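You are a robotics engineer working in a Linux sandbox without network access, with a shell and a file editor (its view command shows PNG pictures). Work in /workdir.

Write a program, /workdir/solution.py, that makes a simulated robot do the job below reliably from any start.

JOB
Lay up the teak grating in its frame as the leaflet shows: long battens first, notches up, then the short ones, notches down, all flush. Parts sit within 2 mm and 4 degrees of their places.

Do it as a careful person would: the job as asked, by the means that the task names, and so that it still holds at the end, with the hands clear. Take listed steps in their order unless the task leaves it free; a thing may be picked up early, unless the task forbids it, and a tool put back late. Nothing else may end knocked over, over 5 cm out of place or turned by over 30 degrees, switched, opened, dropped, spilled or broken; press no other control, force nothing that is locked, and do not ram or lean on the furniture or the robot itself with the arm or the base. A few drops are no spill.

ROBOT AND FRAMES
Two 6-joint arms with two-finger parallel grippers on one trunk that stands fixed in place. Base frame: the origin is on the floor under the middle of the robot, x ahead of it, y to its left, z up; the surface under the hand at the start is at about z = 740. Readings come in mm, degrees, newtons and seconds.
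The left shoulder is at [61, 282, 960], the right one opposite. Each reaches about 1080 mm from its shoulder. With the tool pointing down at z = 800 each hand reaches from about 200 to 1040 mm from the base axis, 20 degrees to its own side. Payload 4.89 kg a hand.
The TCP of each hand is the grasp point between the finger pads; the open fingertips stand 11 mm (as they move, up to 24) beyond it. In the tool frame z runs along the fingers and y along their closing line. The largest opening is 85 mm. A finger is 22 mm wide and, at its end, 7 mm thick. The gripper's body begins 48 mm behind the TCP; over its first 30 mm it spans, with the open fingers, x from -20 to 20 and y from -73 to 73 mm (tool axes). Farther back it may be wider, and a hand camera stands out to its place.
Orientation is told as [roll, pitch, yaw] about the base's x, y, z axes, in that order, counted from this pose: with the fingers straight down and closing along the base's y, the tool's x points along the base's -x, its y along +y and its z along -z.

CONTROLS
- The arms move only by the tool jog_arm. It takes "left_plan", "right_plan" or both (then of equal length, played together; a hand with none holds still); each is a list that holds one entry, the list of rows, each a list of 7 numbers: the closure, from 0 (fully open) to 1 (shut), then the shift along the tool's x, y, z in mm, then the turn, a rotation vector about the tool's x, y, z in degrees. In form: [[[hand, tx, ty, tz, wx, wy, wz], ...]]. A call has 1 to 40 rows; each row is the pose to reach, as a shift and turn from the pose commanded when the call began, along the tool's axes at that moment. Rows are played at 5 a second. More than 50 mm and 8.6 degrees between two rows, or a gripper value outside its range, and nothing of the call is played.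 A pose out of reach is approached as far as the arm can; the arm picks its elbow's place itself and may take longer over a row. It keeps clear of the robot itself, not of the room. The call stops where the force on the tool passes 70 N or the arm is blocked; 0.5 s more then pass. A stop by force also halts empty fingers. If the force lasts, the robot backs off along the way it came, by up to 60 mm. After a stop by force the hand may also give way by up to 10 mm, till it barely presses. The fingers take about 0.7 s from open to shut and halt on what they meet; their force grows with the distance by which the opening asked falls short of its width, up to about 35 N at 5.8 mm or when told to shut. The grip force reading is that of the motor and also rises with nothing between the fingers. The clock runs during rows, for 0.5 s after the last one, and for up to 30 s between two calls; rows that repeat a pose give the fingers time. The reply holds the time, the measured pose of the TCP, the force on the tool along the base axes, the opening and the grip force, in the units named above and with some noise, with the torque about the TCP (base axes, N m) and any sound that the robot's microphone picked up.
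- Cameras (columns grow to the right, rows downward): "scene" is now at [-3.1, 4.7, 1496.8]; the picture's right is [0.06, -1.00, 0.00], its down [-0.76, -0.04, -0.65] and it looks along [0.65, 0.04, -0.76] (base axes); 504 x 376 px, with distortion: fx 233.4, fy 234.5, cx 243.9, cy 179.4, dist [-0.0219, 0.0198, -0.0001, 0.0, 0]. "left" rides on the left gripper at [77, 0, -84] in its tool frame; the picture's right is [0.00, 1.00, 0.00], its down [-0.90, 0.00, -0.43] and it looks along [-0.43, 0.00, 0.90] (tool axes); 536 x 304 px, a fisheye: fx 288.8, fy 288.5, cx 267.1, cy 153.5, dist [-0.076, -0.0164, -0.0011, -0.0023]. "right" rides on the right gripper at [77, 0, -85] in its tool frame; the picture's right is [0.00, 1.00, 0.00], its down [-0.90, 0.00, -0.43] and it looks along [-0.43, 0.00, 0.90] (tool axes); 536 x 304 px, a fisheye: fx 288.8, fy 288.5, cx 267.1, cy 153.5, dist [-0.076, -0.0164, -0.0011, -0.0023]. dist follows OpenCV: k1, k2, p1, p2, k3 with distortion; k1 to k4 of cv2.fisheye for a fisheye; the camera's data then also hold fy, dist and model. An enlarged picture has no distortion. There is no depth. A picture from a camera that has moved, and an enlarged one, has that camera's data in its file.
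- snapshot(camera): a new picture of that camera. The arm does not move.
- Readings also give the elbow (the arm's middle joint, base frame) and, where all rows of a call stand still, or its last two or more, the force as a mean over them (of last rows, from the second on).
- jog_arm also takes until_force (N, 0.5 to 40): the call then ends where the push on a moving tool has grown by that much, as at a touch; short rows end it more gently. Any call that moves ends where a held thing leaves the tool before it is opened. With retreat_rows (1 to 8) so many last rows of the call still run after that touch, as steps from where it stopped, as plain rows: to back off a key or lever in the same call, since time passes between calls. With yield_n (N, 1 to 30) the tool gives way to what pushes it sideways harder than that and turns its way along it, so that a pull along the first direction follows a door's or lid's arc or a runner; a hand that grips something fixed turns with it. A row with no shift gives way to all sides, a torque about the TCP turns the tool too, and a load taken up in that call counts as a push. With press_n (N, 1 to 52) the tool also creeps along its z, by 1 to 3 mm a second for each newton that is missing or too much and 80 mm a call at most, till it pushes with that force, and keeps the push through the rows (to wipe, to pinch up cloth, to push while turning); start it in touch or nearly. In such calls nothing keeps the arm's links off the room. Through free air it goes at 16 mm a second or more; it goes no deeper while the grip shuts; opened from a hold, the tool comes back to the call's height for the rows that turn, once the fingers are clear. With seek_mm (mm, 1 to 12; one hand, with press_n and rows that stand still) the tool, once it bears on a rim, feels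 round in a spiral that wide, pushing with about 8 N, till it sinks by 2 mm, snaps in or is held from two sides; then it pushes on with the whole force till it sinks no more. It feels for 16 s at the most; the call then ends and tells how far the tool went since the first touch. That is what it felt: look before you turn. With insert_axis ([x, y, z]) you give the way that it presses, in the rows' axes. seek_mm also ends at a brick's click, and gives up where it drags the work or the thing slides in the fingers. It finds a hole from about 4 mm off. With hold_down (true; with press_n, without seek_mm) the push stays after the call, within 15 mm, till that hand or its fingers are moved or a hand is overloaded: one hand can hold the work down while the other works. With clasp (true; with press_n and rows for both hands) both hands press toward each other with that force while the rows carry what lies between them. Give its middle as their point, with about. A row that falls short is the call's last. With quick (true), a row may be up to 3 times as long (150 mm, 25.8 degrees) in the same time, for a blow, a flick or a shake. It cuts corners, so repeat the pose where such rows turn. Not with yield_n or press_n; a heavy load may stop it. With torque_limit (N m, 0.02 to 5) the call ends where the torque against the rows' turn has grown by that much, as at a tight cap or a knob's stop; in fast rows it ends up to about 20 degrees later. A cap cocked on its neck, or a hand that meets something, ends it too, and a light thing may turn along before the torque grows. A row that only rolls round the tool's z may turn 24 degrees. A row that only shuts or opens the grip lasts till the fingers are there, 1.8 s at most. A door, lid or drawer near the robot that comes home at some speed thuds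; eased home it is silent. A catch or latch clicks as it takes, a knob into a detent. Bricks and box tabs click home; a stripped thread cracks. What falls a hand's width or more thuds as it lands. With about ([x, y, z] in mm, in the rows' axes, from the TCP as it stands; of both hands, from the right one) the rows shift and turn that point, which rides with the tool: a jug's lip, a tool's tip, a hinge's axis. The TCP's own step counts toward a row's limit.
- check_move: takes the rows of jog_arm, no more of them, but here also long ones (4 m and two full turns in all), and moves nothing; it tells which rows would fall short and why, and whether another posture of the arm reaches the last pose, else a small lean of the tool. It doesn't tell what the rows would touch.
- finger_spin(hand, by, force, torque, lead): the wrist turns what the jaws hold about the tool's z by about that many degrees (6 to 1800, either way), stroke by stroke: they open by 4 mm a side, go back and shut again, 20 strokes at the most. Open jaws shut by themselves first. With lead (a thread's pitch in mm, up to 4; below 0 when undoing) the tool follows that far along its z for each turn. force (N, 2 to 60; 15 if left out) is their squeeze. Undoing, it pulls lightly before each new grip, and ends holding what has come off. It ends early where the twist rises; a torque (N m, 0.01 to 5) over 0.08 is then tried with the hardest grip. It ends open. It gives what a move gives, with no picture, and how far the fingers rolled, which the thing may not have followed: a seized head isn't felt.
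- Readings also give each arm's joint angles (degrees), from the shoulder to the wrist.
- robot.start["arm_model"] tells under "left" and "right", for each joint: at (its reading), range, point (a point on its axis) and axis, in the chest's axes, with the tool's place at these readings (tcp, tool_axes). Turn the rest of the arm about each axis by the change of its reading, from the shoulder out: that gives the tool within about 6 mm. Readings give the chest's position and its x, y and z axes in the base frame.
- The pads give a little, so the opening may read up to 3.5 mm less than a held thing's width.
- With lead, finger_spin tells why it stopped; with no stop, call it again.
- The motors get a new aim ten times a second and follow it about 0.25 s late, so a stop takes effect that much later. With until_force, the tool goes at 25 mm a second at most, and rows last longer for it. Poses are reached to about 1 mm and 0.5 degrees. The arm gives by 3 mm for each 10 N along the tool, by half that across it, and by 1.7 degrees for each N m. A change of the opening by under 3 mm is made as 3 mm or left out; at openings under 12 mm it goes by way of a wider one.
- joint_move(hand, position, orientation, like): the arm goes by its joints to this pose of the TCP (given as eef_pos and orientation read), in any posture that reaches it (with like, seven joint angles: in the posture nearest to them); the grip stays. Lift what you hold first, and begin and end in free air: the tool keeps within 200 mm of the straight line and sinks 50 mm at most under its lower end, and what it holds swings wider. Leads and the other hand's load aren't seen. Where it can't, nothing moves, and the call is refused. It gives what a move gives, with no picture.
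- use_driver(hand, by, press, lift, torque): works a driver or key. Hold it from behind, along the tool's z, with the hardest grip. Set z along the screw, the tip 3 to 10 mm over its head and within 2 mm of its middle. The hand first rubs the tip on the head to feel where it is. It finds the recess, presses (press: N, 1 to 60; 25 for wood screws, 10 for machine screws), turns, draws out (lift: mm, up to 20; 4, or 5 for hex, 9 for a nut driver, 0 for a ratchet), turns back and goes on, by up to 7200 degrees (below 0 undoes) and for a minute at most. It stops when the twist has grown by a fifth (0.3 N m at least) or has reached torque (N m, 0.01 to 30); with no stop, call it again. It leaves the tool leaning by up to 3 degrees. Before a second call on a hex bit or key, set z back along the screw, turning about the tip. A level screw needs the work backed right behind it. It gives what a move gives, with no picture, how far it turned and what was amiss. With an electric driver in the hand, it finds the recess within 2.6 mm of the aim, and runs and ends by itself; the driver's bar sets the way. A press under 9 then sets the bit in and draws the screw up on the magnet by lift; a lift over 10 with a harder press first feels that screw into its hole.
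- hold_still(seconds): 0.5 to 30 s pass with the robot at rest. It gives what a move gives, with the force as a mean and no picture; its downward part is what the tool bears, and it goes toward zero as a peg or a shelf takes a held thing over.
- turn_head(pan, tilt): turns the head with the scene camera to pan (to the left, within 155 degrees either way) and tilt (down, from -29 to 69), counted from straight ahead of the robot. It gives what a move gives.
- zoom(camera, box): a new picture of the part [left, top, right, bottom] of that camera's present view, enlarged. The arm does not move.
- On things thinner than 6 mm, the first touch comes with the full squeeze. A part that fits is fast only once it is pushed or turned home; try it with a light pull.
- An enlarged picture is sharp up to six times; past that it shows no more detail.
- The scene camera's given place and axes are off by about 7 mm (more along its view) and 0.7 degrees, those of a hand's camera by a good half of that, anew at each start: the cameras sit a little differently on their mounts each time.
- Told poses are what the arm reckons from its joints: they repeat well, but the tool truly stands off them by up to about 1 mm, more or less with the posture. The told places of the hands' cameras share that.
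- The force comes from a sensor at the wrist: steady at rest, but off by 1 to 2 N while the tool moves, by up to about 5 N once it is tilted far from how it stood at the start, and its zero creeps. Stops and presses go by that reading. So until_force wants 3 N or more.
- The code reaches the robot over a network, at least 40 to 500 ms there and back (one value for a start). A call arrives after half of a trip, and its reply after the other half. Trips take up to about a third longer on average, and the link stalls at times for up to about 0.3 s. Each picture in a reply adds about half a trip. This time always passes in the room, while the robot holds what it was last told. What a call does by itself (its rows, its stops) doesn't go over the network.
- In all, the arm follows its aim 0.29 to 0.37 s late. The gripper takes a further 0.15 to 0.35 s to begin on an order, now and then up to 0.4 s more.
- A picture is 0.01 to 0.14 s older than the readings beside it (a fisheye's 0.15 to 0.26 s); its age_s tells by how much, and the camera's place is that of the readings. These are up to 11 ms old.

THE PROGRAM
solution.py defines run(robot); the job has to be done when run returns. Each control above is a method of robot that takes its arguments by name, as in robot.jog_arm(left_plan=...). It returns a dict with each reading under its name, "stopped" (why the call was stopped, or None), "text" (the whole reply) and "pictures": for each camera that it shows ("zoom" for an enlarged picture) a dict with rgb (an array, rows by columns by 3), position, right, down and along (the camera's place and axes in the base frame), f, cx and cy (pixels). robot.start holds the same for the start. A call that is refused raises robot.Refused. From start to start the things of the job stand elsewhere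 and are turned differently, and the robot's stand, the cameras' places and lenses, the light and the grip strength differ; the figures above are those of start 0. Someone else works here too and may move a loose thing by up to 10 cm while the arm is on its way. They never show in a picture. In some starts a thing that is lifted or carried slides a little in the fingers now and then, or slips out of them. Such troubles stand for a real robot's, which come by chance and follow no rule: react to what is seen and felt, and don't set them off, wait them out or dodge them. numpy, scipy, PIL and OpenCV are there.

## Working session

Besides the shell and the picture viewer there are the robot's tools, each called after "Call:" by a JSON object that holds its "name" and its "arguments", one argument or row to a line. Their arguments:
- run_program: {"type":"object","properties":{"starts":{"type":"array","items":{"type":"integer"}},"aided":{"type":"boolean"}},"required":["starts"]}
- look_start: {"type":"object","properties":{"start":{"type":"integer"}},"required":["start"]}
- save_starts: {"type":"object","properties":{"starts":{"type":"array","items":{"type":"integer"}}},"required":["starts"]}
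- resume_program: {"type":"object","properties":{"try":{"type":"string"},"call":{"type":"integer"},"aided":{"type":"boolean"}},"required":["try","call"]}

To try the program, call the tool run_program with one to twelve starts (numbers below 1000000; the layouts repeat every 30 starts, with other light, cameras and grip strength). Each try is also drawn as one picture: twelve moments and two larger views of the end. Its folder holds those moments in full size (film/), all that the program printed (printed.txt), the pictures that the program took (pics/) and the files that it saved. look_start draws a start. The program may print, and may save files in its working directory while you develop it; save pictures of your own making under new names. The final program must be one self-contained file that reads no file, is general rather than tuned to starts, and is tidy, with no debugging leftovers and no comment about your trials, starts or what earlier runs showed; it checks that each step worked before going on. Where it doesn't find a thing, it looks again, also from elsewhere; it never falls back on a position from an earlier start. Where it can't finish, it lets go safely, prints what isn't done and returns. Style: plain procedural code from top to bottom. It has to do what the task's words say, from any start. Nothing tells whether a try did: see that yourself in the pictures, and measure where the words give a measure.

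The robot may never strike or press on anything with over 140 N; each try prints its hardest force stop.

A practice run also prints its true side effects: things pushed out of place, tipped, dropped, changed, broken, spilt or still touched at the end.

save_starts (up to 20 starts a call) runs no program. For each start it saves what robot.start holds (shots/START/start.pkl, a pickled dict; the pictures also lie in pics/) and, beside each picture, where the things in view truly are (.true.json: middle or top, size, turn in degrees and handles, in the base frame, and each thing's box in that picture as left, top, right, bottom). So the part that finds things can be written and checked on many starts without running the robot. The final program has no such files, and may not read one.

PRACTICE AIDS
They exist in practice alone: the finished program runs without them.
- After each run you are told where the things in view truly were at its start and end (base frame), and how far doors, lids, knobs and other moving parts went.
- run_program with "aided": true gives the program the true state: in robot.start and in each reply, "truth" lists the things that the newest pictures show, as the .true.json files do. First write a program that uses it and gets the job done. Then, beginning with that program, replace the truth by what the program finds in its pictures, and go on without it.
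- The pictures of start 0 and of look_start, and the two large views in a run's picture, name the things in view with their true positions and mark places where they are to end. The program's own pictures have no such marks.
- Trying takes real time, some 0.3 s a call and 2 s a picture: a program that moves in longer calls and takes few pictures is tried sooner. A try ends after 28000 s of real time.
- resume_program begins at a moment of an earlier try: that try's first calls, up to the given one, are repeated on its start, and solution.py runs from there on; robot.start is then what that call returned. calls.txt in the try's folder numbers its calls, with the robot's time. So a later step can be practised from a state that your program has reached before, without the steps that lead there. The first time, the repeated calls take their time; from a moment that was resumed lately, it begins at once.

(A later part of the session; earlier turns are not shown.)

```bash
cd /workdir && cat parts/c_find.py parts/d_motion.py
```

```text
# ---------------------------------------------------------------- searching a picture

def pattern(kind):
    """Patches (x, y, length, width) about a part's middle that show wood, and patches round it that don't."""
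    if kind == "frame":
        a, b = FRAME_HALF
        full = [(s * (a - 11), 0, 12, 2 * b - 30) for s in (-1, 1)] + [(0, s * (b - 11), 2 * a - 30, 12) for s in (-1, 1)]
        clear = [(s * (a + 18), 0, 12, 2 * b) for s in (-1, 1)] + [(0, s * (b + 18), 2 * a, 12) for s in (-1, 1)]
        return full, clear
    half = LENGTH[kind] / 2
    full = [(x, 0, 33, 9) for x in np.linspace(20 - half, half - 20, 7)]
    clear = [(0, s * 18, 2 * half, 9) for s in (-1, 1)] + [(s * (half + 15), 0, 15, 9) for s in (-1, 1)]
    return full, clear


def wood_from_above(view, height, known):
    """A plan of the wood that a view shows at this height (0.5: unseen), and the place of its middle."""
    eye, along = view["at"][:3, 3], view["at"][:3, 2]
    middle = eye + along * (height - eye[2]) / along[2]
    x, y = np.meshgrid(*[GRID * np.arange(-PLAN, PLAN + 1)] * 2)
    points = middle + np.stack([x, y, 0 * x], 2).reshape(-1, 3)
    pixels, seen = project(view, points)
    wood = sample(view["wood"], pixels.reshape(x.shape + (2,))).ravel()
    wood[hidden(eye, points, known, 1.1)] = 0.2
    wood[~seen | hidden(eye, points, view["solids"])] = 0.5
    return wood.reshape(x.shape), middle


def search(view, kind, height, known=(), count=10):
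    """Poses at which a part of this kind may lie flat in a view, the likeliest first."""
    wood, middle = wood_from_above(view, height, known)
    peaks = []
    for angle in range(0, 180, 2):
        turned = cv2.warpAffine(wood, cv2.getRotationMatrix2D((PLAN, PLAN), angle, 1), wood.shape, borderValue=0.5)
        full, clear = (np.array([np.roll(cv2.blur(turned, (int(length / GRID) | 1, int(width / GRID) | 1)),
                                         (-round(y / GRID), -round(x / GRID)), (0, 1))
                                 for x, y, length, width in patches]) for patches in pattern(kind))
        score = (full.min(0) + full.mean(0) - clear.max(0) - clear.mean(0)) / 2
        for row, column in np.argwhere((score > 0.3) & (score >= cv2.dilate(score, np.ones((7, 15))))):
            shift = GRID * (column - PLAN), GRID * (row - PLAN), 0
            peaks.append((score[row, column], pose(middle, (0, 0, angle)) @ pose(shift)))
    places = []
    for _, at in sorted(peaks, key=lambda peak: -peak[0]):
        if len(places) < count and not any(same_place(at, other, 20) for other in places):
            places.append(at)
    return places


def same_place(one, two, within):
    """Whether two bars lie within so many mm of each other, measured across them and half as strictly along them."""
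    gap = inverse(one) @ two
    return abs(gap[0, 3]) < 2 * within and abs(gap[1, 3]) + 100 * abs(gap[1, 0]) < within


def bulk(kind, at, margin=0.0):
    """One box round a part."""
    boxes = SHAPES[kind]["boxes"]
    return np.array([[boxes[:, 0].min(0) - margin, boxes[:, 1].max(0) + margin]]), at


def solids_of(parts, at):
    """The boxes of parts, given as (kind, pose), that ride in a frame at this pose."""
    return [(SHAPES[kind]["boxes"], at @ place) for kind, place in parts]


def frame_in(view, top, laid=(), yaw=-45.0):
    """The pose of the frame, headed near `yaw`, in a view that shows most of it; or None."""
    for guess in search(view, "frame", top - FRAME_HEIGHT / 2, count=3):
        guess = facing(flat(guess, top), yaw)
        at, quality = fit_pose(view, "frame", guess, (10, 10, 1, 0.3, 0.3, 3), solids_of(laid, guess),
                               reaches=(14, 10, 6, 3, 1.6))
        print("   frame_in", at[:2, 3], round(heading(at), 1), round(quality, 2))  #D
        if quality > 0.5:
            return flat(at, top)
    return None


def warmth_at(view, points, known=()):
    """The colour that a view shows at these points; nan where it doesn't show them."""
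    pixels, seen = project(view, points)
    eye = view["at"][:3, 3]
    seen &= ~hidden(eye, points, view["solids"]) & ~hidden(eye, points, known, 1.1)
    return np.where(seen, sample(view["warmth"], pixels), np.nan)


def stands_out(view, kind, at, known):
    """Whether a view shows, from not too flat an angle, a bar of wood of just this length amid the table top."""
    half, eye = LENGTH[kind] / 2, view["at"][:3, 3]
    line = np.linspace(5 - half, half - 5, 25)[:, None] * (1, 0, 0)
    ends = carry(at, np.array([(half + 14, 0, 0), (-half - 14, 0, 0)]))
    if np.hypot(*(ends - eye)[:, :2].T).max() > 1.15 * (eye[2] - at[2, 3]) or np.isnan(warmth_at(view, ends)).any():
        return False
    body = warmth_at(view, carry(at, line), known)
    flanks = warmth_at(view, carry(at, np.vstack([line + (0, 19, 0), line - (0, 19, 0)])), known)
    return ((body[[0, -1]] > 0.15).all() and (body < 0.15).sum() < 2 and (flanks >= 0.085).mean() < 0.55
            and not (warmth_at(view, ends, known) > 0.15).any())


def battens_in(view, frame, table):
    """The loose battens that a view shows lying flat on the table, as (kind, pose)."""
    found = []
    for kind in LENGTH:
        known = [bulk("frame", frame, 4)] + [bulk(*batten) for batten in found]
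        for guess in search(view, kind, table + SIDE / 2, known):
            at, quality = fit_pose(view, kind, guess, (6, 4, 0.2, 0.1, 0.1, 2), known, reaches=(8, 8, 5, 3, 1.6))
            if quality > 0.45 and stands_out(view, kind, at, known):
                if not any(same_place(at, other, 12) for _, other in found):
                    found.append((kind, flat(at, table + SIDE / 2)))
    return found


# ---------------------------------------------------------------- moving and looking

def told_pose(reply, hand):
    roll, pitch, yaw = reply[hand + "_orientation"]
    return hand_pose(reply[hand + "_eef_pos"], yaw, pitch, roll)


def angles_of(m):
    return Rotation.from_matrix(m[:3, :3] @ HAND_DOWN).as_euler("xyz", degrees=True)


def play(job, hand, poses, **options):
    """Play one call of poses, keep track of the pose that the hand then aims at, and tell if it ran through."""
    arm = job[hand]
    closure = float(np.clip(1 - arm["opening"] / OPENING, 0, 1))
    rows = [[closure] + parts_of(inverse(arm["aim"]) @ m).tolist() for m in poses]
    reply = job["reply"] = job["robot"].jog_arm(**{hand + "_plan": [rows]}, **options)
    arm["at"] = told_pose(reply, hand)
    miss = parts_of(inverse(poses[-1]) @ arm["at"])
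    if "press_n" in options and not reply["stopped"]:
        arm["aim"] = arm["at"] @ pose((0, 0, GIVE * options["press_n"]))
    elif reply["stopped"] or np.abs(miss[:3]).max() > 3 or np.abs(miss[3:]).max() > 2:
        arm["aim"] = arm["at"]
    else:
        arm["aim"] = poses[-1] @ pose(0.2 * miss[:3], 0.2 * miss[3:])
    if reply["stopped"] or ("press_n" not in options and np.abs(miss).max() > 5): print("   !!", hand, round(reply["time"]), arm["at"][:3, 3], miss, reply[hand + "_width"], (reply["stopped"] or "")[:90])  #D
    if "sound" in reply["text"] or "heard" in reply["text"]: print("   ~~", [l for l in reply["text"].splitlines() if "sound" in l or "heard" in l])  #D
    return not reply["stopped"]


def move(job, hand, *goals, step=40.0, **options):
    """Go through the goals on straight lines, `step` mm a row. Tells whether nothing stopped the hand."""
    poses, last = [], job[hand]["aim"]
    for goal in goals:
        a, b = (np.r_[m[:3, 3], angles_of(m)] for m in (last, goal))
        count = int(np.ceil(max(np.linalg.norm((b - a)[:3]) / step, np.linalg.norm((b - a)[3:]) / 8) - 0.01))
        for x in np.linspace(a, b, count + 1)[1:]:
            poses.append(hand_pose(x[:3], x[5], x[4], x[3]))
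        last = goal
    poses.append(last)
    return all(play(job, hand, poses[first:first + 20], **options) for first in range(0, len(poses), 20))


def travel(job, hand, goal):
    """Take an empty hand to a pose, over everything that lies on the table."""
    height = job[hand]["top"] + 55
    start = job[hand]["aim"]
    return move(job, hand, *(raised(m, max(0, height - m[2, 3])) for m in (start, goal)), goal)


def grip(job, hand, opening):
    job[hand]["opening"] = opening
    play(job, hand, [job[hand]["aim"]] * 4)


def holding(job, hand):
    return job[hand]["opening"] == 0 and SIDE - 4 < job["reply"][hand + "_width"] < SIDE + 2.5


def press(job, hand, force):
    """Push down with the fingertips or what they hold, till the force stands."""
    play(job, hand, [job[hand]["aim"]] * 9, press_n=force)


def look(job, hand):
    """A picture from a hand at rest."""
    arm = job[hand]
    picture = job["robot"].snapshot(camera=hand)["pictures"][hand]
    fingers = (gripper_boxes(job["reply"][hand + "_width"]), arm["at"])
    return make_view(picture, arm["blue"], arm["mount"], [fingers])


def standpoint(job, hand, ahead, aside, height):
    """A pose of the hand so far ahead of the frame's middle, to the hand's own side of it, and above it."""
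    return hand_pose(job["frame"][:3, 3] + (ahead, SIDE_OF[hand] * aside, height))


def park(job, hand):
    goal = standpoint(job, hand, -110, 400, 280)
    if np.linalg.norm(goal[:3, 3] - job[hand]["at"][:3, 3]) > 100:
        travel(job, hand, goal)


# ---------------------------------------------------------------- finding the frame and the battens

def spot_frame(job):
    """Find the frame roughly with the scene camera, turning the head where need be."""
    robot = job["robot"]
    picture = robot.start["pictures"]["scene"]
    blue = table_colour(picture)
    for pan, tilt in ((0, 52), (20, 52), (-20, 52), (0, 42), (0, 62)):
        job["frame"] = frame_in(make_view(picture, blue), TABLE + MAT + FRAME_HEIGHT)
        if job["frame"] is not None:
            return True
        robot.turn_head(pan=pan, tilt=tilt)
        picture = robot.snapshot(camera="scene")["pictures"]["scene"]
    return False


def find_frame(job, hand, aside=0):
    """Find the frame with an empty hand, from one standpoint after another round its last place."""
    for ahead, more in ((-70, 0), (20, 0), (-170, 0), (-70, 130), (-70, -60)):
        travel(job, hand, standpoint(job, hand, ahead, aside + more, 310))
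        at = frame_in(look(job, hand), job[hand]["top"], job["laid"], heading(job["frame"]))
        if at is not None:
            job["frame"] = at
            return True
    return False


def calibrate(job, hand):
    """Feel the height of the mat in the empty frame, then find from four sides how the camera sits on the hand."""
    arm, frame = job[hand], job["frame"]
    arm["opening"] = 0.0
    travel(job, hand, standpoint(job, hand, 0, 0, FINGER_TIP + 8))
    move(job, hand, standpoint(job, hand, 0, 0, -12), step=3, until_force=4)
    top = arm["at"][2, 3] - FINGER_TIP + FRAME_HEIGHT
    arm["opening"] = STRADDLE
    move(job, hand, standpoint(job, hand, 0, 0, 60))
    views = []
    for aside, yaw in ((0, 75), (100, 0), (-100, 0), (0, -75)):
        move(job, hand, hand_pose(frame[:3, 3] + (0, aside, 140), yaw))
        views.append(look(job, hand))
    fits = [fit_pose(view, "frame", frame, (20, 20, 8, 1, 1, 4), reaches=(14, 10, 6, 3, 1.6, 1))[0] for view in views]
    matches = [match_edges(view, "frame", at, (), 1.0) for view, at in zip(views, fits)]
    print(hand, "calibration views", np.array([agreement(m) for m in matches]), round(top, 2))  #D
    if min(agreement(match) for match in matches) < 0.5 or abs(top - frame[2, 3]) > 12:
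        return False

    def errors(x):
        at, mount = pose((x[6], x[7], top), (0, 0, x[8])), pose(x[:3], x[3:6])
        return [edge_errors(view, match, at, view["told"] @ mount) for view, match in zip(views, matches)]

    guess = np.r_[np.zeros(6), fits[0][:2, 3], heading(fits[0])]
    x = least_squares(lambda x: np.concatenate(errors(x)), guess, loss="soft_l1").x
    print(hand, "mount", x, np.array([np.percentile(np.abs(e), 75) for e in errors(x)]))  #D
    if max(np.percentile(np.abs(error), 75) for error in errors(x)) > 1.5:
        return False
    arm["mount"], arm["top"] = pose(x[:3], x[3:6]), top
    job["frame"] = pose((x[6], x[7], top), (0, 0, x[8]))
    return True


def survey(job, kind):
    """Note the loose battens, from one standpoint after another till one of this kind shows."""
    job["loose"] = []
    first = "left" if kind == "long" else "right"
    for hand in (first, OTHER[first]):
        park(job, OTHER[hand])
        job[hand]["opening"] = STRADDLE
        for number, (ahead, aside) in enumerate(((50, 340), (-90, 340), (-190, 340), (-40, 480), (-150, 150), (40, 150))):
            travel(job, hand, standpoint(job, hand, ahead, aside, 350))
            view, top = look(job, hand), job[hand]["top"]
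            frame = frame_in(view, top, job["laid"], heading(job["frame"]))
            if frame is not None and not same_place(frame, job["frame"], 3):
                job["frame"] = frame
            for batten in battens_in(view, job["frame"], top - FRAME_HEIGHT - MAT):
                job["loose"] = [old for old in job["loose"] if not same_place(batten[1], old[1], 12)] + [batten]
            print(" survey", hand, number, [(k, *np.round(at[:2, 3]).astype(int).tolist(), round(heading(at))) for k, at in job["loose"]])  #D
            if number > 0 and any(batten[0] == kind for batten in job["loose"]):
                return True
    return False
```

```bash
cd /workdir && cat parts/e_job.py; cat dbg.py; cat layouts.txt
```

```text
# ---------------------------------------------------------------- taking a batten

def hold_at(kind, offset):
    """A batten's pose in the tool's axes, held this far from its middle toward the camera."""
    return inverse(hand_pose((-offset, 0, SIDE / 2 - DEPTH[kind] + FINGER_TIP)))


def finger_spots(tool):
    """Points, level with the tops of lying battens, where the open fingers come down."""
    spots = [(x, side * (STRADDLE / 2 + y), FINGER_TIP - 10) for x in (-11, 0, 11) for y in (1, 4, 8) for side in (-1, 1)]
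    return carry(tool, np.array(spots))


def room_for_fingers(tool, solids):
    spots, room = finger_spots(tool), 100.0
    for boxes, at in solids:
        outside = np.maximum(np.abs(carry(inverse(at), spots)[:, :2]) - boxes[0, 1, :2], 0)
        room = min(room, np.hypot(*outside.T).min())
    return room


def choose_grasp(job, kind):
    """The loose batten of this kind that is easiest to take, as (its number, hand, pose, hold)."""
    options = []
    for number, (its_kind, batten) in enumerate(job["loose"]):
        around = [bulk("frame", job["frame"])] + [bulk(*other) for n, other in enumerate(job["loose"]) if n != number]
        hand = "left" if batten[1, 3] > job["frame"][1, 3] else "right"
        for at in (batten, batten @ pose(turn=(0, 0, 180))):
            for rank, offset in enumerate(OFFSETS[kind] if its_kind == kind and abs(heading(at)) < 125 else ()):
                tool = at @ inverse(hold_at(kind, offset))
                failures = sum(np.linalg.norm(tool[:2, 3] - spot) < 12 for spot in job["failed"])
                cost = (5 * max(0, 5 - room_for_fingers(tool, around)) + 8 * rank + 10 * failures
                        + abs(heading(at) + 30 * SIDE_OF[hand]) / 40 + np.linalg.norm((at - job["frame"])[:2, 3]) / 100)
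                options.append((cost, number, hand, at, hold_at(kind, offset)))
    return min(options, key=lambda option: option[0])[1:] if options else None


def close_on(job, hand, tool):
    """Come down round a batten with care and grip it. Tells whether it is between the fingers."""
    move(job, hand, raised(tool, 22))
    move(job, hand, tool, step=5, until_force=8)
    if job[hand]["at"][2, 3] - tool[2, 3] < 4:
        grip(job, hand, 0.0)
        if holding(job, hand):
            return True
        grip(job, hand, STRADDLE + 8)
    move(job, hand, raised(job[hand]["aim"], 45))
    return False


def fetch(job, kind):
    """Take a loose batten of this kind. Gives the hand, or None if that didn't work."""
    if choose_grasp(job, kind) is None and not survey(job, kind):
        return None
    number, hand, batten, hold = choose_grasp(job, kind)
    arm = job[hand]
    job["loose"].pop(number)
    around = [bulk("frame", job["frame"])] + [bulk(*other) for other in job["loose"]]
    park(job, OTHER[hand])
    arm["opening"] = STRADDLE
    travel(job, hand, raised(batten @ inverse(hold), 45))
    view = look(job, hand)
    guess = batten  #D
    batten, quality = fit_pose(view, kind, batten, (5, 5, 0.2, 0.1, 0.1, 2), around)
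    batten = flat(batten, arm["top"] - FRAME_HEIGHT - MAT + SIDE / 2)
    tool = batten @ inverse(hold)
    half = LENGTH[kind] / 2
    inner, outer = warmth_at(view, carry(batten, np.array([(2 - half, 0, 8), (-2 - half, 0, 8)])))
    clear = not (warmth_at(view, finger_spots(tool)) > 0.15).any()
    print(kind, hand, round(job["reply"]["time"]), "seen", batten[:2, 3], round(heading(batten), 1), "from guess", parts_of(inverse(guess) @ batten)[[0, 1, 5]], "q", round(quality, 2), "end", round(inner, 2), round(outer, 2), clear, "offset", round(-hold[0, 3]))  #D
    if quality > 0.55 and clear and not inner < 0.15 and not outer > 0.15 and close_on(job, hand, tool):
        arm["hold"], arm["source"] = hold, batten
        return hand
    job["failed"].append(tool[:2, 3])
    job["loose"] = []
    return None


# ---------------------------------------------------------------- laying a batten

def bring(job, hand, goal):
    """Carry the held batten low over the table to above a pose, turning it about its middle clear of the back."""
    arm = job[hand]
    height = arm["top"] + SIDE / 2 + 20
    start, goal = flat(arm["aim"] @ arm["hold"], height), flat(goal, height)
    ways = [start, goal]
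    if abs(heading(goal) - heading(start)) > 30:
        back = min(start[0, 3], goal[0, 3], job["frame"][0, 3])
        turns = np.linspace(heading(start), heading(goal), 7)
        sides = np.linspace(start[1, 3], goal[1, 3], 7)
        ways[1:1] = [pose((back, side, height), (0, 0, turn)) for side, turn in zip(sides, turns)]
    ways = [way @ inverse(arm["hold"]) for way in ways]
    return move(job, hand, ways[0], step=15) and move(job, hand, *ways[1:]) and holding(job, hand)


def put_down(job, hand):
    """Lay the held batten back where it came from."""
    arm = job[hand]
    if holding(job, hand) and bring(job, hand, arm["source"]):
        move(job, hand, raised(arm["source"] @ inverse(arm["hold"]), -1), step=4, until_force=4)
    grip(job, hand, STRADDLE + 8)
    move(job, hand, raised(arm["aim"], 50))
    job["loose"] = []


def cross_edges(view, kind, at, others):
    """The share of a batten's cross edges, at its end and the notches on top, that a view bears out."""
    match = match_edges(view, kind, at, others, 1.0)
    x, y, z = match["local"].T
    across = (np.abs(y) < 7) & ((z > 7.9) | (np.abs(x) > LENGTH[kind] / 2 - 0.1))
    return (np.abs(match["offset"][across]) < 0.7).sum() / max(across.sum(), 1), across.sum()


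def sight(job, hand, kind):
    """See in one picture how the batten sits in the fingers and where the frame is. Tells which of them showed."""
    arm, view = job[hand], look(job, hand)
    frame = flat(job["frame"], arm["top"])
    below = solids_of(job["laid"] + [("frame", np.eye(4))], frame)
    guess = arm["at"] @ arm["hold"]
    batten, held = fit_pose(view, kind, guess, (3, 1, 2, 0.5, 2, 1.5), below, reaches=(2, 2, 1.6, 1))
    at, quality = fit_pose(view, "frame", frame, (3, 3, 1, 0.3, 0.3, 1),
                           solids_of(job["laid"], frame) + [(SHAPES[kind]["boxes"], batten)], reaches=(5, 3, 1.6, 1))
    ends = cross_edges(view, kind, batten, below)
    print("  in hand", parts_of(inverse(guess) @ batten), round(held, 2), np.array(ends), "frame", parts_of(inverse(frame) @ at), round(quality, 2))  #D
    held = held > 0.55 and ends[0] > 0.3
    if held:
        arm["hold"] = inverse(arm["at"]) @ batten
    if quality > 0.55:
        job["frame"] = flat(at, arm["top"])
    return held, at if quality > 0.55 else None


def insert(job, hand, kind, goal, sway):
    """Feel the far end into its pocket, then the near end, and push the batten down. Gives its height over its seat."""
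    arm = job[hand]

    def tool(near, far, along=0.0, across=0.0):
        tilt = np.degrees((near - far) / LENGTH[kind])
        return goal @ pose((along, across, (near + far) / 2), (0, tilt, 0)) @ inverse(arm["hold"])

    def height():
        return arm["at"][2, 3] - tool(0, 0)[2, 3]

    def show(tag):  #D
        r = job["reply"]; R = goal[:3, :3].T  #D
        print(f"  {tag:6s}", parts_of(inverse(goal) @ arm["at"] @ arm["hold"]), "F", np.round(R @ r[hand + "_wrist_force"], 1), "T", R @ r[hand + "_wrist_torque"], r[hand + "_width"])  #D

    sweep = [tool(21, 13 - 2 * share, -1, 2 * sway * np.sin(2 * np.pi * share)) for share in np.linspace(0, 1, 19)]
    if not play(job, hand, [tool(25, 19, -1)] * 3 + [tool(22, 16, -1)] + sweep + [tool(21, 11, -1)]):
        return height()
    show("far")  #D
    for near, radius in ((17, 0.8 * sway), (15, 1.2 * sway)):
        circle = [tool(near - 3 * min(1, share + 0.5), 11, radius * np.cos(2 * np.pi * share),
                       radius * np.sin(2 * np.pi * share)) for share in np.linspace(0, 1, 13)[1:]]
        if not play(job, hand, circle + [tool(near - 5, 11)] * 3):
            return height()
        show("near")  #D
        if job["reply"][hand + "_wrist_force"][2] < 2:
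            break
    press(job, hand, 9)
    show("press")  #D
    for radius in (0.8 * sway, 1.3 * sway):
        if height() > 1.2 and holding(job, hand):
            middle = raised(tool(0, 0), arm["aim"][2, 3] - tool(0, 0)[2, 3])
            circle = [middle @ pose((radius * np.sin(a), radius * np.cos(a), 0)) for a in np.linspace(0, 2 * np.pi, 11)]
            play(job, hand, circle + [middle], press_n=14)
            show("wiggle")  #D
    return height()


def press_home(job, hand, kind, goal):
    """Press on both ends of a batten in the frame. Gives how far each stands over the frame's top."""
    arm, heights = job[hand], []
    for end in (1, -1):
        spot = flat(goal, arm["top"]) @ hand_pose((end * (LENGTH[kind] / 2 - 24), 0, FINGER_TIP))
        move(job, hand, raised(arm["aim"], spot[2, 3] + 22 - arm["aim"][2, 3]), step=15)
        arm["opening"] = 0.0
        move(job, hand, raised(spot, 22), raised(spot, 19))
        press(job, hand, 18)
        heights.append(arm["at"][2, 3] - spot[2, 3])
    move(job, hand, raised(arm["aim"], 40))
    print("  pressed", np.array(heights), job["reply"][hand + "_width"])  #D
    return heights


def lay(job, kind, place):
    """Take one batten and lay it in its place in the frame. Tells whether it sits flush."""
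    hand = fetch(job, kind)
    if hand is None:
        return False
    arm = job[hand]
    for sway in (1.0, 1.0, 1.4, 1.8, 1.0, 1.4):
        goal = facing(flat(job["frame"], arm["top"]) @ place, -45 * SIDE_OF[hand])
        if not (bring(job, hand, goal) and move(job, hand, raised(goal, 24) @ inverse(arm["hold"]), step=10)):
            break
        held, frame = sight(job, hand, kind)
        if not held:
            break
        if frame is None:
            if not bring(job, hand, arm["source"]):
                break
            find_frame(job, OTHER[hand], 150)
            park(job, OTHER[hand])
            continue
        goal = facing(frame @ place, -45 * SIDE_OF[hand])
        height = insert(job, hand, kind, goal, sway)
        if not holding(job, hand):
            break
        if height < (2.0 if kind == "long" else 9.0):
            grip(job, hand, STRADDLE)
            heights = press_home(job, hand, kind, goal)
            if max(heights) > 1.3:
                heights = press_home(job, hand, kind, goal)
            return True
    put_down(job, hand)
    return False


# ---------------------------------------------------------------- the job

def prepare(job):
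    """Find the frame and get both hands' measures on it."""
    if not spot_frame(job):
        return False
    for hand in ("right", "left"):
        park(job, OTHER[hand])
        if not any(find_frame(job, hand) and calibrate(job, hand) for _ in range(3)):
            return False
    return True


def run(robot):
    np.set_printoptions(precision=2, suppress=True, linewidth=200)  #D
    job = {"robot": robot, "reply": robot.start, "frame": None, "laid": [], "loose": [], "failed": []}
    for hand in SIDE_OF:
        at = told_pose(robot.start, hand)
        job[hand] = {"aim": at, "at": at, "opening": STRADDLE, "mount": np.eye(4), "top": TABLE + MAT + FRAME_HEIGHT,
                     "blue": table_colour(robot.start["pictures"][hand])}
    places = [("long", pose((0, lane, -SIDE / 2))) for lane in LANES["long"]]
    places += [("short", pose((lane, 0, -SIDE / 2), (0, 0, 90))) for lane in LANES["short"]]
    if prepare(job):
        for kind, place in places:
            if not any(lay(job, kind, place) for _ in range(5)):
                print("Not done:", kind)
                break
            job["laid"].append((kind, place))
    for hand in SIDE_OF:
        park(job, hand)
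import json,cv2,numpy as np,glob,pickle
exec(''.join(open(f).read() for f in sorted(glob.glob('parts/[a-z]_*.py'))))
def load(png):
    p=json.load(open(png[:-4]+'.json')); p['rgb']=cv2.imread(png)[...,::-1].copy(); return p
def draw(view,items,sc=2,im=None):
    if im is None: im=cv2.resize(view['picture']['rgb'][...,::-1],None,fx=sc,fy=sc,interpolation=cv2.INTER_CUBIC)
    for kind,at,others in items:
        m=match_edges(view,kind,at,others,1.0)
        for q,o,ol,s in zip(m['pixel'],m['offset'],m['outline'],m['scale']):
            col=(0,0,255) if not abs(o)<max(0.5,0.8/s) else ((0,255,0) if ol else (255,255,0))
            cv2.circle(im,(int((q[0]+.5)*sc*4-2),int((q[1]+.5)*sc*4-2)),4,col,-1,shift=2)
    return im
def drawboxes(view,im,solids,sc=2):
    for boxes,at in solids:
        s=make_shape(boxes,2.0); px,seen=project(view,carry(at,s['point']))
        for q in px[seen]: cv2.circle(im,(int((q[0]+.5)*sc),int((q[1]+.5)*sc)),1,(255,0,255),-1)
    return im
np.set_printoptions(precision=2,suppress=True,linewidth=160)
--- 0 [560.6, 288.9, 1016.9] [653.5, -228.1, 993.8] [-0.1, 0.0, -0.1] [0.0, 0.0, -0.1] [3.2, 49.3] [0.1, 0.1, 960.1] [  -3.1    4.7 1496.8] (376, 504, 3) (304, 536, 3) fisheye 288.8
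    grating frame [655.0, 100.0, 754.0] [276.0, 236.0, 22.0] -90.0 0 
    long batten [499.0, 426.0, 748.0] [248.0, 16.0, 16.0] -101.0 0 
    long batten [624.0, 402.0, 748.0] [248.0, 16.0, 16.0] -100.0 0 
    long batten [736.0, 454.0, 748.0] [248.0, 16.0, 16.0] -85.0 0 
    long batten [787.0, 421.0, 748.0] [248.0, 16.0, 16.0] 87.0 0 
    short batten [657.0, -97.0, 748.0] [208.0, 16.0, 16.0] -6.0 0 
    short batten [721.0, -161.0, 748.0] [208.0, 16.0, 16.0] 7.0 0 
    short batten [678.0, -216.0, 748.0] [208.0, 16.0, 16.0] 0.0 0 
    short batten [642.0, -303.0, 748.0] [208.0, 16.0, 16.0] -146.0 0 
    short batten [661.0, -434.0, 748.0] [208.0, 16.0, 16.0] 168.0 0 
    leaflet [957.0, -231.0, 873.0] [420.0, 193.0, 265.0] -90.0 0 
    leaflet [921.0, 400.0, 873.0] [420.0, 193.0, 265.0] 90.0 0 
--- 1 [575.0, 297.5, 1051.9] [618.4, -218.7, 1008.5] [0.0, 0.0, 0.0] [0.0, 0.0, 0.0] [-3.5, 51.6] [0.1, 0.1, 960.0] [  -5.7   -4.9 1493.5] (376, 504, 3) (304, 536, 3) fisheye 288.8
    grating frame [611.0, -1.0, 754.0] [276.0, 236.0, 22.0] -90.0 0 
    long batten [492.0, 303.0, 748.0] [248.0, 16.0, 16.0] -73.0 0 
    long batten [583.0, 356.0, 748.0] [248.0, 16.0, 16.0] -99.0 0 
    long batten [641.0, 364.0, 748.0] [248.0, 16.0, 16.0] -90.0 0 
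    long batten [710.0, 334.0, 748.0] [248.0, 16.0, 16.0] -104.0 0 
    short batten [554.0, -181.0, 748.0] [208.0, 16.0, 16.0] -7.0 0 
    short batten [532.0, -243.0, 748.0] [208.0, 16.0, 16.0] 172.0 0 
    short batten [667.0, -307.0, 748.0] [208.0, 16.0, 16.0] -6.0 0 
    short batten [599.0, -384.0, 748.0] [208.0, 16.0, 16.0] 7.0 0 
    short batten [600.0, -496.0, 748.0] [208.0, 16.0, 16.0] 17.0 0 
    leaflet [895.0, -359.0, 873.0] [420.0, 193.0, 265.0] -89.0 0 
    leaflet [871.0, 300.0, 873.0] [420.0, 193.0, 265.0] 90.0 0 
--- 2 [527.7, 189.5, 1067.8] [580.4, -312.0, 1076.8] [0.0, 0.1, 0.0] [0.0, 0.0, 0.0] [-4.1, 49.3] [-0.1, -0.1, 960.1] [  -3.2   -6.  1496.8] (376, 504, 3) (304, 536, 3) fisheye 288.8
    grating frame [625.0, -21.0, 754.0] [276.0, 236.0, 22.0] 94.0 0 
    long batten [538.0, 300.0, 748.0] [248.0, 16.0, 16.0] -109.0 0 
< truncated lines 298-457 >
...16.0] 2.0 0 
    short batten [654.0, -380.0, 748.0] [208.0, 16.0, 16.0] 91.0 0 
    short batten [529.0, -457.0, 748.0] [208.0, 16.0, 16.0] -149.0 0 
    leaflet [824.0, -327.0, 873.0] [420.0, 193.0, 265.0] -93.0 0 
    leaflet [821.0, 350.0, 873.0] [420.0, 193.0, 265.0] 90.0 0 
--- 15 [512.9, 226.3, 1092.1] [656.7, -278.3, 1087.2] [0.0, 0.0, -0.1] [0.0, 0.0, 0.0] [0.2, 48.4] [0.2, 0.0, 960.1] [-2.2000e+00  2.0000e-01  1.4982e+03] (376, 504, 3) (304, 536, 3) fisheye 288.8
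    grating frame [705.0, 22.0, 754.0] [276.0, 236.0, 22.0] 99.0 0 
    long batten [586.0, 397.0, 748.0] [248.0, 16.0, 16.0] 70.0 0 
    long batten [675.0, 335.0, 748.0] [248.0, 16.0, 16.0] -94.0 0 
    long batten [752.0, 351.0, 748.0] [248.0, 16.0, 16.0] -95.0 0 
    long batten [824.0, 329.0, 748.0] [248.0, 16.0, 16.0] -101.0 0 
    short batten [663.0, -213.0, 748.0] [208.0, 16.0, 16.0] 0.0 0 
    short batten [744.0, -261.0, 748.0] [208.0, 16.0, 16.0] 1.0 0 
    short batten [609.0, -320.0, 748.0] [208.0, 16.0, 16.0] 8.0 0 
    short batten [720.0, -369.0, 748.0] [208.0, 16.0, 16.0] 1.0 0 
    short batten [777.0, -487.0, 748.0] [208.0, 16.0, 16.0] 54.0 0 
    leaflet [968.0, -367.0, 873.0] [420.0, 193.0, 265.0] -92.0 0 
--- 16 [532.1, 379.9, 1062.1] [586.8, -118.8, 1014.1] [0.0, 0.1, -0.1] [0.3, 0.1, -0.1] [5.1, 53.9] [-0.2, 0.0, 960.1] [  -7.2    7.  1489.1] (376, 504, 3) (304, 536, 3) fisheye 288.8
    grating frame [543.0, 129.0, 754.0] [276.0, 236.0, 22.0] 0.0 0 
    long batten [458.0, 465.0, 748.0] [248.0, 16.0, 16.0] 82.0 0 
    long batten [513.0, 406.0, 748.0] [248.0, 16.0, 16.0] -89.0 0 
    long batten [587.0, 409.0, 748.0] [248.0, 16.0, 16.0] -92.0 0 
    long batten [657.0, 534.0, 748.0] [248.0, 16.0, 16.0] -105.0 0 
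    short batten [473.0, -83.0, 748.0] [208.0, 16.0, 16.0] -6.0 0 
    short batten [584.0, -169.0, 748.0] [208.0, 16.0, 16.0] -1.0 0 
    short batten [484.0, -220.0, 748.0] [208.0, 16.0, 16.0] -172.0 0 
    short batten [533.0, -272.0, 748.0] [208.0, 16.0, 16.0] 2.0 0 
    short batten [534.0, -390.0, 748.0] [208.0, 16.0, 16.0] -132.0 0 
    leaflet [829.0, -226.0, 873.0] [420.0, 193.0, 265.0] -98.0 0 
    leaflet [821.0, 400.0, 873.0] [420.0, 193.0, 265.0] 90.0 0 
--- 17 [505.4, 321.1, 1039.1] [552.5, -93.8, 1048.2] [0.0, 0.0, 0.0] [0.0, 0.0, -0.2] [3.0, 55.0] [-0.1, -0.1, 960.1] [  -9.3    4.  1489. ] (376, 504, 3) (304, 536, 3) fisheye 288.8
    grating frame [555.0, 100.0, 754.0] [276.0, 236.0, 22.0] -90.0 0 
    long batten [450.0, 438.0, 748.0] [248.0, 16.0, 16.0] -101.0 0 
    long batten [542.0, 424.0, 748.0] [248.0, 16.0, 16.0] -99.0 0 
    long batten [597.0, 459.0, 748.0] [248.0, 16.0, 16.0] -92.0 0 
    long batten [670.0, 414.0, 748.0] [248.0, 16.0, 16.0] -99.0 0 
    short batten [570.0, -91.0, 748.0] [208.0, 16.0, 16.0] -1.0 0 
    short batten [576.0, -163.0, 748.0] [208.0, 16.0, 16.0] -4.0 0 
    short batten [548.0, -219.0, 748.0] [208.0, 16.0, 16.0] 0.0 0 
    short batten [481.0, -288.0, 748.0] [208.0, 16.0, 16.0] 0.0 0 
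    short batten [602.0, -396.0, 748.0] [208.0, 16.0, 16.0] 49.0 0 
    leaflet [823.0, -288.0, 873.0] [420.0, 193.0, 265.0] -93.0 0 
    leaflet [821.0, 400.0, 873.0] [420.0, 193.0, 265.0] 90.0 0 
--- 18 [609.8, 249.1, 1039.3] [541.3, -145.2, 1053.3] [0.0, 0.0, -0.1] [0.0, 0.0, -0.1] [-0.7, 48.6] [-0.1, -0.1, 960.0] [-2.3000e+00 -1.0000e+00  1.4979e+03] (376, 504, 3) (304, 536, 3) fisheye 288.8
    grating frame [713.0, 49.0, 754.0] [276.0, 236.0, 22.0] -90.0 0 
    long batten [592.0, 413.0, 748.0] [248.0, 16.0, 16.0] -70.0 0 
    long batten [670.0, 401.0, 748.0] [248.0, 16.0, 16.0] -92.0 0 
    long batten [757.0, 387.0, 748.0] [248.0, 16.0, 16.0] -95.0 0 
    long batten [833.0, 360.0, 748.0] [248.0, 16.0, 16.0] -97.0 0 
    short batten [658.0, -151.0, 748.0] [208.0, 16.0, 16.0] 172.0 0 
    short batten [734.0, -208.0, 748.0] [208.0, 16.0, 16.0] -174.0 0 
    short batten [724.0, -264.0, 748.0] [208.0, 16.0, 16.0] -6.0 0 
    short batten [686.0, -326.0, 748.0] [208.0, 16.0, 16.0] -11.0 0 
    short batten [697.0, -480.0, 748.0] [208.0, 16.0, 16.0] -12.0 0 
    leaflet [971.0, 350.0, 873.0] [420.0, 193.0, 265.0] 90.0 0 
--- 19 [685.1, 370.0, 1039.4] [530.0, -183.3, 1063.9] [0.0, 0.0, 0.0] [0.0, 0.0, 0.0] [0.4, 51.9] [-0.0, -0.1, 960.1] [-5.8000e+00  6.0000e-01  1.4932e+03] (376, 504, 3) (304, 536, 3) fisheye 288.8
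    grating frame [569.0, 44.0, 754.0] [276.0, 236.0, 22.0] -98.0 0 
    long batten [515.0, 404.0, 748.0] [248.0, 16.0, 16.0] -102.0 0 
    long batten [585.0, 351.0, 748.0] [248.0, 16.0, 16.0] -85.0 0 
    long batten [671.0, 360.0, 748.0] [248.0, 16.0, 16.0] -89.0 0 
    long batten [729.0, 388.0, 748.0] [248.0, 16.0, 16.0] -97.0 0 
    short batten [606.0, -155.0, 748.0] [208.0, 16.0, 16.0] 4.0 0 
    short batten [553.0, -211.0, 748.0] [208.0, 16.0, 16.0] 1.0 0 
    short batten [658.0, -259.0, 748.0] [208.0, 16.0, 16.0] -5.0 0 
    short batten [528.0, -330.0, 748.0] [208.0, 16.0, 16.0] 17.0 0 
    short batten [565.0, -449.0, 748.0] [208.0, 16.0, 16.0] -2.0 0 
    leaflet [871.0, 350.0, 873.0] [420.0, 193.0, 265.0] 90.0 0 
    leaflet [887.0, -315.0, 873.0] [420.0, 193.0, 265.0] -88.0 0 
--- 20 [571.7, 198.4, 999.9] [630.4, -290.3, 1083.3] [0.0, 0.0, 0.0] [0.0, 0.0, 0.0] [-3.3, 53.3] [0.0, -0.1, 960.0] [  -7.5   -4.6 1491.3] (376, 504, 3) (304, 536, 3) fisheye 288.8
    grating frame [605.0, 0.0, 754.0] [276.0, 236.0, 22.0] -90.0 0 
    long batten [469.0, 367.0, 748.0] [248.0, 16.0, 16.0] -105.0 0 
    long batten [562.0, 324.0, 748.0] [248.0, 16.0, 16.0] -95.0 0 
    long batten [664.0, 319.0, 748.0] [248.0, 16.0, 16.0] 91.0 0 
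    long batten [745.0, 349.0, 748.0] [248.0, 16.0, 16.0] -92.0 0 
    short batten [616.0, -214.0, 748.0] [208.0, 16.0, 16.0] 8.0 0 
    short batten [672.0, -282.0, 748.0] [208.0, 16.0, 16.0] 1.0 0 
    short batten [642.0, -321.0, 748.0] [208.0, 16.0, 16.0] 3.0 0 
    short batten [607.0, -364.0, 748.0] [208.0, 16.0, 16.0] -1.0 0 
    short batten [609.0, -472.0, 748.0] [208.0, 16.0, 16.0] -38.0 0 
    leaflet [871.0, 300.0, 873.0] [420.0, 193.0, 265.0] 90.0 0 
    leaflet [897.0, -348.0, 873.0] [420.0, 193.0, 265.0] -89.0 0 
--- 21 [660.5, 219.1, 1055.8] [654.3, -343.0, 1085.3] [0.0, 0.0, 0.0] [0.0, 0.0, 0.0] [-3.9, 53.3] [-0.1, 0.2, 960.0] [  -7.4   -5.3 1491.3] (376, 504, 3) (304, 536, 3) fisheye 288.8
    grating frame [605.0, 0.0, 754.0] [276.0, 236.0, 22.0] -90.0 0 
    long batten [485.0, 302.0, 748.0] [248.0, 16.0, 16.0] -106.0 0 
    long batten [580.0, 343.0, 748.0] [248.0, 16.0, 16.0] 85.0 0 
    long batten [666.0, 350.0, 748.0] [248.0, 16.0, 16.0] -87.0 0 
    long batten [728.0, 360.0, 748.0] [248.0, 16.0, 16.0] -98.0 0 
    short batten [547.0, -209.0, 748.0] [208.0, 16.0, 16.0] -7.0 0 
    short batten [522.0, -260.0, 748.0] [208.0, 16.0, 16.0] -3.0 0 
    short batten [620.0, -336.0, 748.0] [208.0, 16.0, 16.0] -2.0 0 
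    short batten [576.0, -426.0, 748.0] [208.0, 16.0, 16.0] 164.0 0 
    short batten [643.0, -527.0, 748.0] [208.0, 16.0, 16.0] -20.0 0 
    leaflet [871.0, 300.0, 873.0] [420.0, 193.0, 265.0] 90.0 0 
    leaflet [885.0, -367.0, 873.0] [420.0, 193.0, 265.0] -92.0 0 
--- 22 [524.6, 353.1, 1036.9] [548.6, -114.1, 1068.2] [0.0, 0.0, 0.0] [0.0, -0.1, 0.0] [1.9, 47.0] [-0.3, -0.0, 960.1] [-8.0000e-01  2.8000e+00  1.5002e+03] (376, 504, 3) (304, 536, 3) fisheye 288.8
    grating frame [705.0, 100.0, 754.0] [276.0, 236.0, 22.0] -90.0 0 
    long batten [601.0, 411.0, 748.0] [248.0, 16.0, 16.0] -99.0 0 
    long batten [674.0, 449.0, 748.0] [248.0, 16.0, 16.0] -82.0 0 
    long batten [751.0, 426.0, 748.0] [248.0, 16.0, 16.0] -93.0 0 
    long batten [817.0, 454.0, 748.0] [248.0, 16.0, 16.0] -86.0 0 
    short batten [752.0, -105.0, 748.0] [208.0, 16.0, 16.0] -172.0 0 
    short batten [680.0, -164.0, 748.0] [208.0, 16.0, 16.0] 2.0 0 
    short batten [766.0, -213.0, 748.0] [208.0, 16.0, 16.0] 6.0 0 
    short batten [708.0, -277.0, 748.0] [208.0, 16.0, 16.0] 0.0 0 
    short batten [654.0, -399.0, 748.0] [208.0, 16.0, 16.0] 128.0 0 
--- 23 [703.6, 384.4, 1023.1] [667.1, -183.4, 992.9] [0.0, 0.0, -0.1] [0.0, 0.0, 0.0] [6.6, 53.8] [-0.0, 0.2, 960.0] [  -4.6    9.5 1485.2] (376, 504, 3) (304, 536, 3) fisheye 288.8
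    grating frame [547.0, 111.0, 754.0] [276.0, 236.0, 22.0] -169.0 0 
    long batten [473.0, 504.0, 748.0] [248.0, 16.0, 16.0] 79.0 0 
    long batten [545.0, 405.0, 748.0] [248.0, 16.0, 16.0] -91.0 0 
    long batten [588.0, 403.0, 748.0] [248.0, 16.0, 16.0] 89.0 0 
    long batten [657.0, 492.0, 748.0] [248.0, 16.0, 16.0] 99.0 0 
    short batten [558.0, -119.0, 748.0] [208.0, 16.0, 16.0] -175.0 0 
    short batten [574.0, -163.0, 748.0] [208.0, 16.0, 16.0] -1.0 0 
    short batten [497.0, -214.0, 748.0] [208.0, 16.0, 16.0] 2.0 0 
    short batten [552.0, -278.0, 748.0] [208.0, 16.0, 16.0] -173.0 0 
    short batten [548.0, -365.0, 748.0] [208.0, 16.0, 16.0] -23.0 0 
    leaflet [821.0, 400.0, 873.0] [420.0, 193.0, 265.0] 90.0 0 
    leaflet [832.0, -243.0, 873.0] [420.0, 193.0, 265.0] -91.0 0 
    winch handle [975.0, 411.0, 797.0] [184.0, 30.0, 103.0] 90.0 0 
    handle rest [975.0, 410.0, 754.0] [200.0, 50.0, 28.0] 90.0 0 
    thrust washer [992.0, -167.0, 763.0] [43.0, 43.0, 5.0] 90.0 0 
    top ring [995.0, -75.0, 765.0] [58.0, 58.0, 8.0] 90.0 0 
--- 24 [517.0, 466.9, 1000.0] [621.4, -138.4, 1029.7] [0.0, 0.0, -0.1] [0.0, 0.1, -0.1] [8.4, 40.9] [0.0, 0.0, 959.9] [   3.5   13.3 1509.6] (376, 504, 3) (304, 536, 3) fisheye 288.8
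    grating frame [605.0, 150.0, 754.0] [276.0, 236.0, 22.0] -90.0 0 
    long batten [500.0, 581.0, 748.0] [248.0, 16.0, 16.0] 104.0 0 
    long batten [591.0, 462.0, 748.0] [248.0, 16.0, 16.0] -89.0 0 
    long batten [661.0, 507.0, 748.0] [248.0, 16.0, 16.0] -94.0 0 
    long batten [721.0, 496.0, 748.0] [248.0, 16.0, 16.0] -97.0 0 
    short batten [654.0, -46.0, 748.0] [208.0, 16.0, 16.0] 2.0 0 
    short batten [639.0, -84.0, 748.0] [208.0, 16.0, 16.0] 0.0 0 
    short batten [594.0, -124.0, 748.0] [208.0, 16.0, 16.0] 4.0 0 
    short batten [617.0, -212.0, 748.0] [208.0, 16.0, 16.0] 168.0 0 
    short batten [584.0, -361.0, 748.0] [208.0, 16.0, 16.0] -153.0 0 
    leaflet [886.0, -181.0, 873.0] [420.0, 193.0, 265.0] -93.0 0 
    leaflet [871.0, 450.0, 873.0] [420.0, 193.0, 265.0] 90.0 0 
--- 25 [544.9, 292.6, 1001.9] [548.7, -114.2, 1090.7] [0.0, 0.0, 0.0] [0.1, -0.1, -0.1] [3.9, 48.7] [0.0, -0.0, 960.0] [  -2.7    5.7 1497.7] (376, 504, 3) (304, 536, 3) fisheye 288.8
    grating frame [655.0, 50.0, 754.0] [276.0, 236.0, 22.0] -90.0 0 
    long batten [576.0, 392.0, 748.0] [248.0, 16.0, 16.0] -96.0 0 
    long batten [638.0, 376.0, 748.0] [248.0, 16.0, 16.0] -92.0 0 
    long batten [697.0, 485.0, 748.0] [248.0, 16.0, 16.0] -86.0 0 
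    long batten [760.0, 494.0, 748.0] [248.0, 16.0, 16.0] 89.0 0 
    short batten [717.0, -151.0, 748.0] [208.0, 16.0, 16.0] -173.0 0 
    short batten [721.0, -197.0, 748.0] [208.0, 16.0, 16.0] 1.0 0 
    short batten [675.0, -246.0, 748.0] [208.0, 16.0, 16.0] 5.0 0 
    short batten [641.0, -333.0, 748.0] [208.0, 16.0, 16.0] 0.0 0 
    short batten [712.0, -422.0, 748.0] [208.0, 16.0, 16.0] 12.0 0 
    leaflet [921.0, 350.0, 873.0] [420.0, 193.0, 265.0] 90.0 0 
--- 26 [627.0, 253.1, 1026.5] [540.3, -149.9, 1045.4] [0.0, 0.0, 0.0] [0.0, 0.0, -0.1] [2.0, 54.0] [0.0, -0.1, 960.1] [  -8.     2.6 1490.3] (376, 504, 3) (304, 536, 3) fisheye 288.8
    grating frame [555.0, 50.0, 754.0] [276.0, 236.0, 22.0] -90.0 0 
    long batten [443.0, 368.0, 748.0] [248.0, 16.0, 16.0] 61.0 0 
    long batten [553.0, 335.0, 748.0] [248.0, 16.0, 16.0] 96.0 0 
    long batten [618.0, 401.0, 748.0] [248.0, 16.0, 16.0] -89.0 0 
    long batten [670.0, 362.0, 748.0] [248.0, 16.0, 16.0] -98.0 0 
    short batten [589.0, -170.0, 748.0] [208.0, 16.0, 16.0] 2.0 0 
    short batten [544.0, -219.0, 748.0] [208.0, 16.0, 16.0] -2.0 0 
    short batten [563.0, -278.0, 748.0] [208.0, 16.0, 16.0] 2.0 0 
    short batten [616.0, -324.0, 748.0] [208.0, 16.0, 16.0] 176.0 0 
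    short batten [510.0, -453.0, 748.0] [208.0, 16.0, 16.0] 140.0 0 
    leaflet [821.0, 350.0, 873.0] [420.0, 193.0, 265.0] 90.0 0 
    leaflet [842.0, -295.0, 873.0] [420.0, 193.0, 265.0] -91.0 0 
--- 27 [586.6, 409.5, 996.7] [620.4, -77.4, 1011.5] [0.0, 0.0, 0.0] [0.0, 0.0, 0.0] [6.7, 49.1] [0.2, 0.1, 960.0] [  -3.4    9.7 1497.2] (376, 504, 3) (304, 536, 3) fisheye 288.8
    grating frame [649.0, 151.0, 754.0] [276.0, 236.0, 22.0] -91.0 0 
    long batten [513.0, 449.0, 748.0] [248.0, 16.0, 16.0] -89.0 0 
    long batten [626.0, 458.0, 748.0] [248.0, 16.0, 16.0] -96.0 0 
    long batten [695.0, 464.0, 748.0] [248.0, 16.0, 16.0] -89.0 0 
    long batten [773.0, 476.0, 748.0] [248.0, 16.0, 16.0] -86.0 0 
    short batten [721.0, -55.0, 748.0] [208.0, 16.0, 16.0] 5.0 0 
    short batten [711.0, -124.0, 748.0] [208.0, 16.0, 16.0] -179.0 0 
    short batten [660.0, -169.0, 748.0] [208.0, 16.0, 16.0] -174.0 0 
    short batten [672.0, -243.0, 748.0] [208.0, 16.0, 16.0] -4.0 0 
    short batten [690.0, -348.0, 748.0] [208.0, 16.0, 16.0] -14.0 0 
    leaflet [921.0, 450.0, 873.0] [420.0, 193.0, 265.0] 90.0 0 
    leaflet [945.0, -225.0, 873.0] [420.0, 193.0, 265.0] -89.0 0 
--- 28 [686.4, 329.3, 986.0] [600.4, -320.0, 1036.8] [0.0, 0.0, -0.1] [0.0, 0.0, -0.1] [-4.4, 47.1] [0.2, -0.1, 959.9] [   2.2   -6.7 1496.7] (376, 504, 3) (304, 536, 3) fisheye 288.8
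    grating frame [705.0, 0.0, 754.0] [276.0, 236.0, 22.0] -90.0 0 
    long batten [600.0, 324.0, 748.0] [248.0, 16.0, 16.0] -66.0 0 
    long batten [705.0, 312.0, 748.0] [248.0, 16.0, 16.0] -87.0 0 
    long batten [760.0, 325.0, 748.0] [248.0, 16.0, 16.0] -92.0 0 
    long batten [809.0, 338.0, 748.0] [248.0, 16.0, 16.0] -85.0 0 
    short batten [621.0, -191.0, 748.0] [208.0, 16.0, 16.0] 0.0 0 
    short batten [692.0, -247.0, 748.0] [208.0, 16.0, 16.0] -174.0 0 
    short batten [747.0, -321.0, 748.0] [208.0, 16.0, 16.0] -6.0 0 
    short batten [656.0, -398.0, 748.0] [208.0, 16.0, 16.0] 5.0 0 
    short batten [677.0, -519.0, 748.0] [208.0, 16.0, 16.0] 27.0 0 
    leaflet [971.0, 300.0, 873.0] [420.0, 193.0, 265.0] 90.0 0 
--- 29 [515.9, 367.1, 1069.2] [607.5, -110.2, 1060.3] [-0.1, 0.0, 0.0] [0.0, 0.1, -0.1] [6.6, 50.1] [0.1, 0.0, 959.9] [  -4.3    9.5 1495.8] (376, 504, 3) (304, 536, 3) fisheye 288.8
    grating frame [657.0, 151.0, 754.0] [276.0, 236.0, 22.0] -89.0 0 
    long batten [579.0, 456.0, 748.0] [248.0, 16.0, 16.0] -94.0 0 
    long batten [644.0, 485.0, 748.0] [248.0, 16.0, 16.0] -97.0 0 
    long batten [698.0, 512.0, 748.0] [248.0, 16.0, 16.0] -88.0 0 
    long batten [754.0, 496.0, 748.0] [248.0, 16.0, 16.0] -92.0 0 
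    short batten [572.0, -42.0, 748.0] [208.0, 16.0, 16.0] 1.0 0 
    short batten [632.0, -88.0, 748.0] [208.0, 16.0, 16.0] 6.0 0 
    short batten [733.0, -141.0, 748.0] [208.0, 16.0, 16.0] 0.0 0 
    short batten [655.0, -209.0, 748.0] [208.0, 16.0, 16.0] -8.0 0 
    short batten [702.0, -358.0, 748.0] [208.0, 16.0, 16.0] -18.0 0 
    leaflet [953.0, -228.0, 873.0] [420.0, 193.0, 265.0] -89.0 0 
```

```bash
cd /workdir && ls runs runs/009_start43 runs/009_start43/film; ls runs/009_start43/pics | head -100 | tr '\n' ' '; cat mont.py; nproc; free -g
```

```text
runs:
003_start0
004_start0
005_start0
006_start0
007_start0
008_start12
008_start35
009_start12
009_start39
009_start43
009_start44
009_start46
009_start50
009_start52
009_start53

runs/009_start43:
calls.txt
film
film.png
pics
printed.txt
solution.py

runs/009_start43/film:
00_0s.png
01_24s.png
02_49s.png
03_84s.png
04_108s.png
05_140s.png
06_179s.png
07_228s.png
08_284s.png
09_397s.png
10_492s.png
11_601s.png
000_left.json 000_left.png 000_right.json 000_right.png 000_scene.json 000_scene.png 003_right.json 003_right.png 010_right.json 010_right.png 013_right.json 013_right.png 015_right.json 015_right.png 018_right.json 018_right.png 022_left.json 022_left.png 028_left.json 028_left.png 031_left.json 031_left.png 033_left.json 033_left.png 036_left.json 036_left.png 038_left.json 038_left.png 041_left.json 041_left.png 044_left.json 044_left.png 053_left.json 053_left.png 071_left.json 071_left.png 079_left.json 079_left.png 096_left.json 096_left.png 104_left.json 104_left.png 120_left.json 120_left.png 128_left.json 128_left.png 145_right.json 145_right.png 147_right.json 147_right.png 149_right.json 149_right.png 157_right.json 157_right.png 172_right.json 172_right.png 182_right.json 182_right.png 184_right.json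 184_right.png 187_right.json 187_right.png 194_right.json 194_right.png 209_right.json 209_right.png 217_right.json 217_right.png 233_right.json 233_right.png 236_right.json 236_right.png 238_right.json 238_right.png 240_right.json 240_right.png 242_right.json 242_right.png 250_right.json 250_right.png 261_right.json 261_right.png 272_right.json 272_right.png 282_right.json 282_right.png 305_right.json 305_right.png 307_right.json 307_right.png 310_right.json 310_right.png 312_right.json 312_right.png 314_right.json 314_right.png 316_right.json 316_right.png 318_right.json 318_right.png import sys,cv2,numpy as np
out=sys.argv[1]; sc=float(sys.argv[2]); ncol=int(sys.argv[3]); ims=[]
for f in sys.argv[4:]:
    im=cv2.imread(f); im=cv2.resize(im,None,fx=sc,fy=sc,interpolation=cv2.INTER_CUBIC)
    cv2.putText(im,f.split('/')[-1],(5,15),0,0.5,(0,255,255),1); ims.append(im)
H=max(i.shape[0] for i in ims);W=max(i.shape[1] for i in ims)
nr=-(-len(ims)//ncol);o=np.zeros((nr*H,ncol*W,3),np.uint8)
for k,i in enumerate(ims): o[k//ncol*H:k//ncol*H+i.shape[0],k%ncol*W:k%ncol*W+i.shape[1]]=i
cv2.imwrite(out,o)
2
               total        used        free      shared  buff/cache   available
Mem:               3           0           3           0           0           3
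Swap:              0           0           0
```

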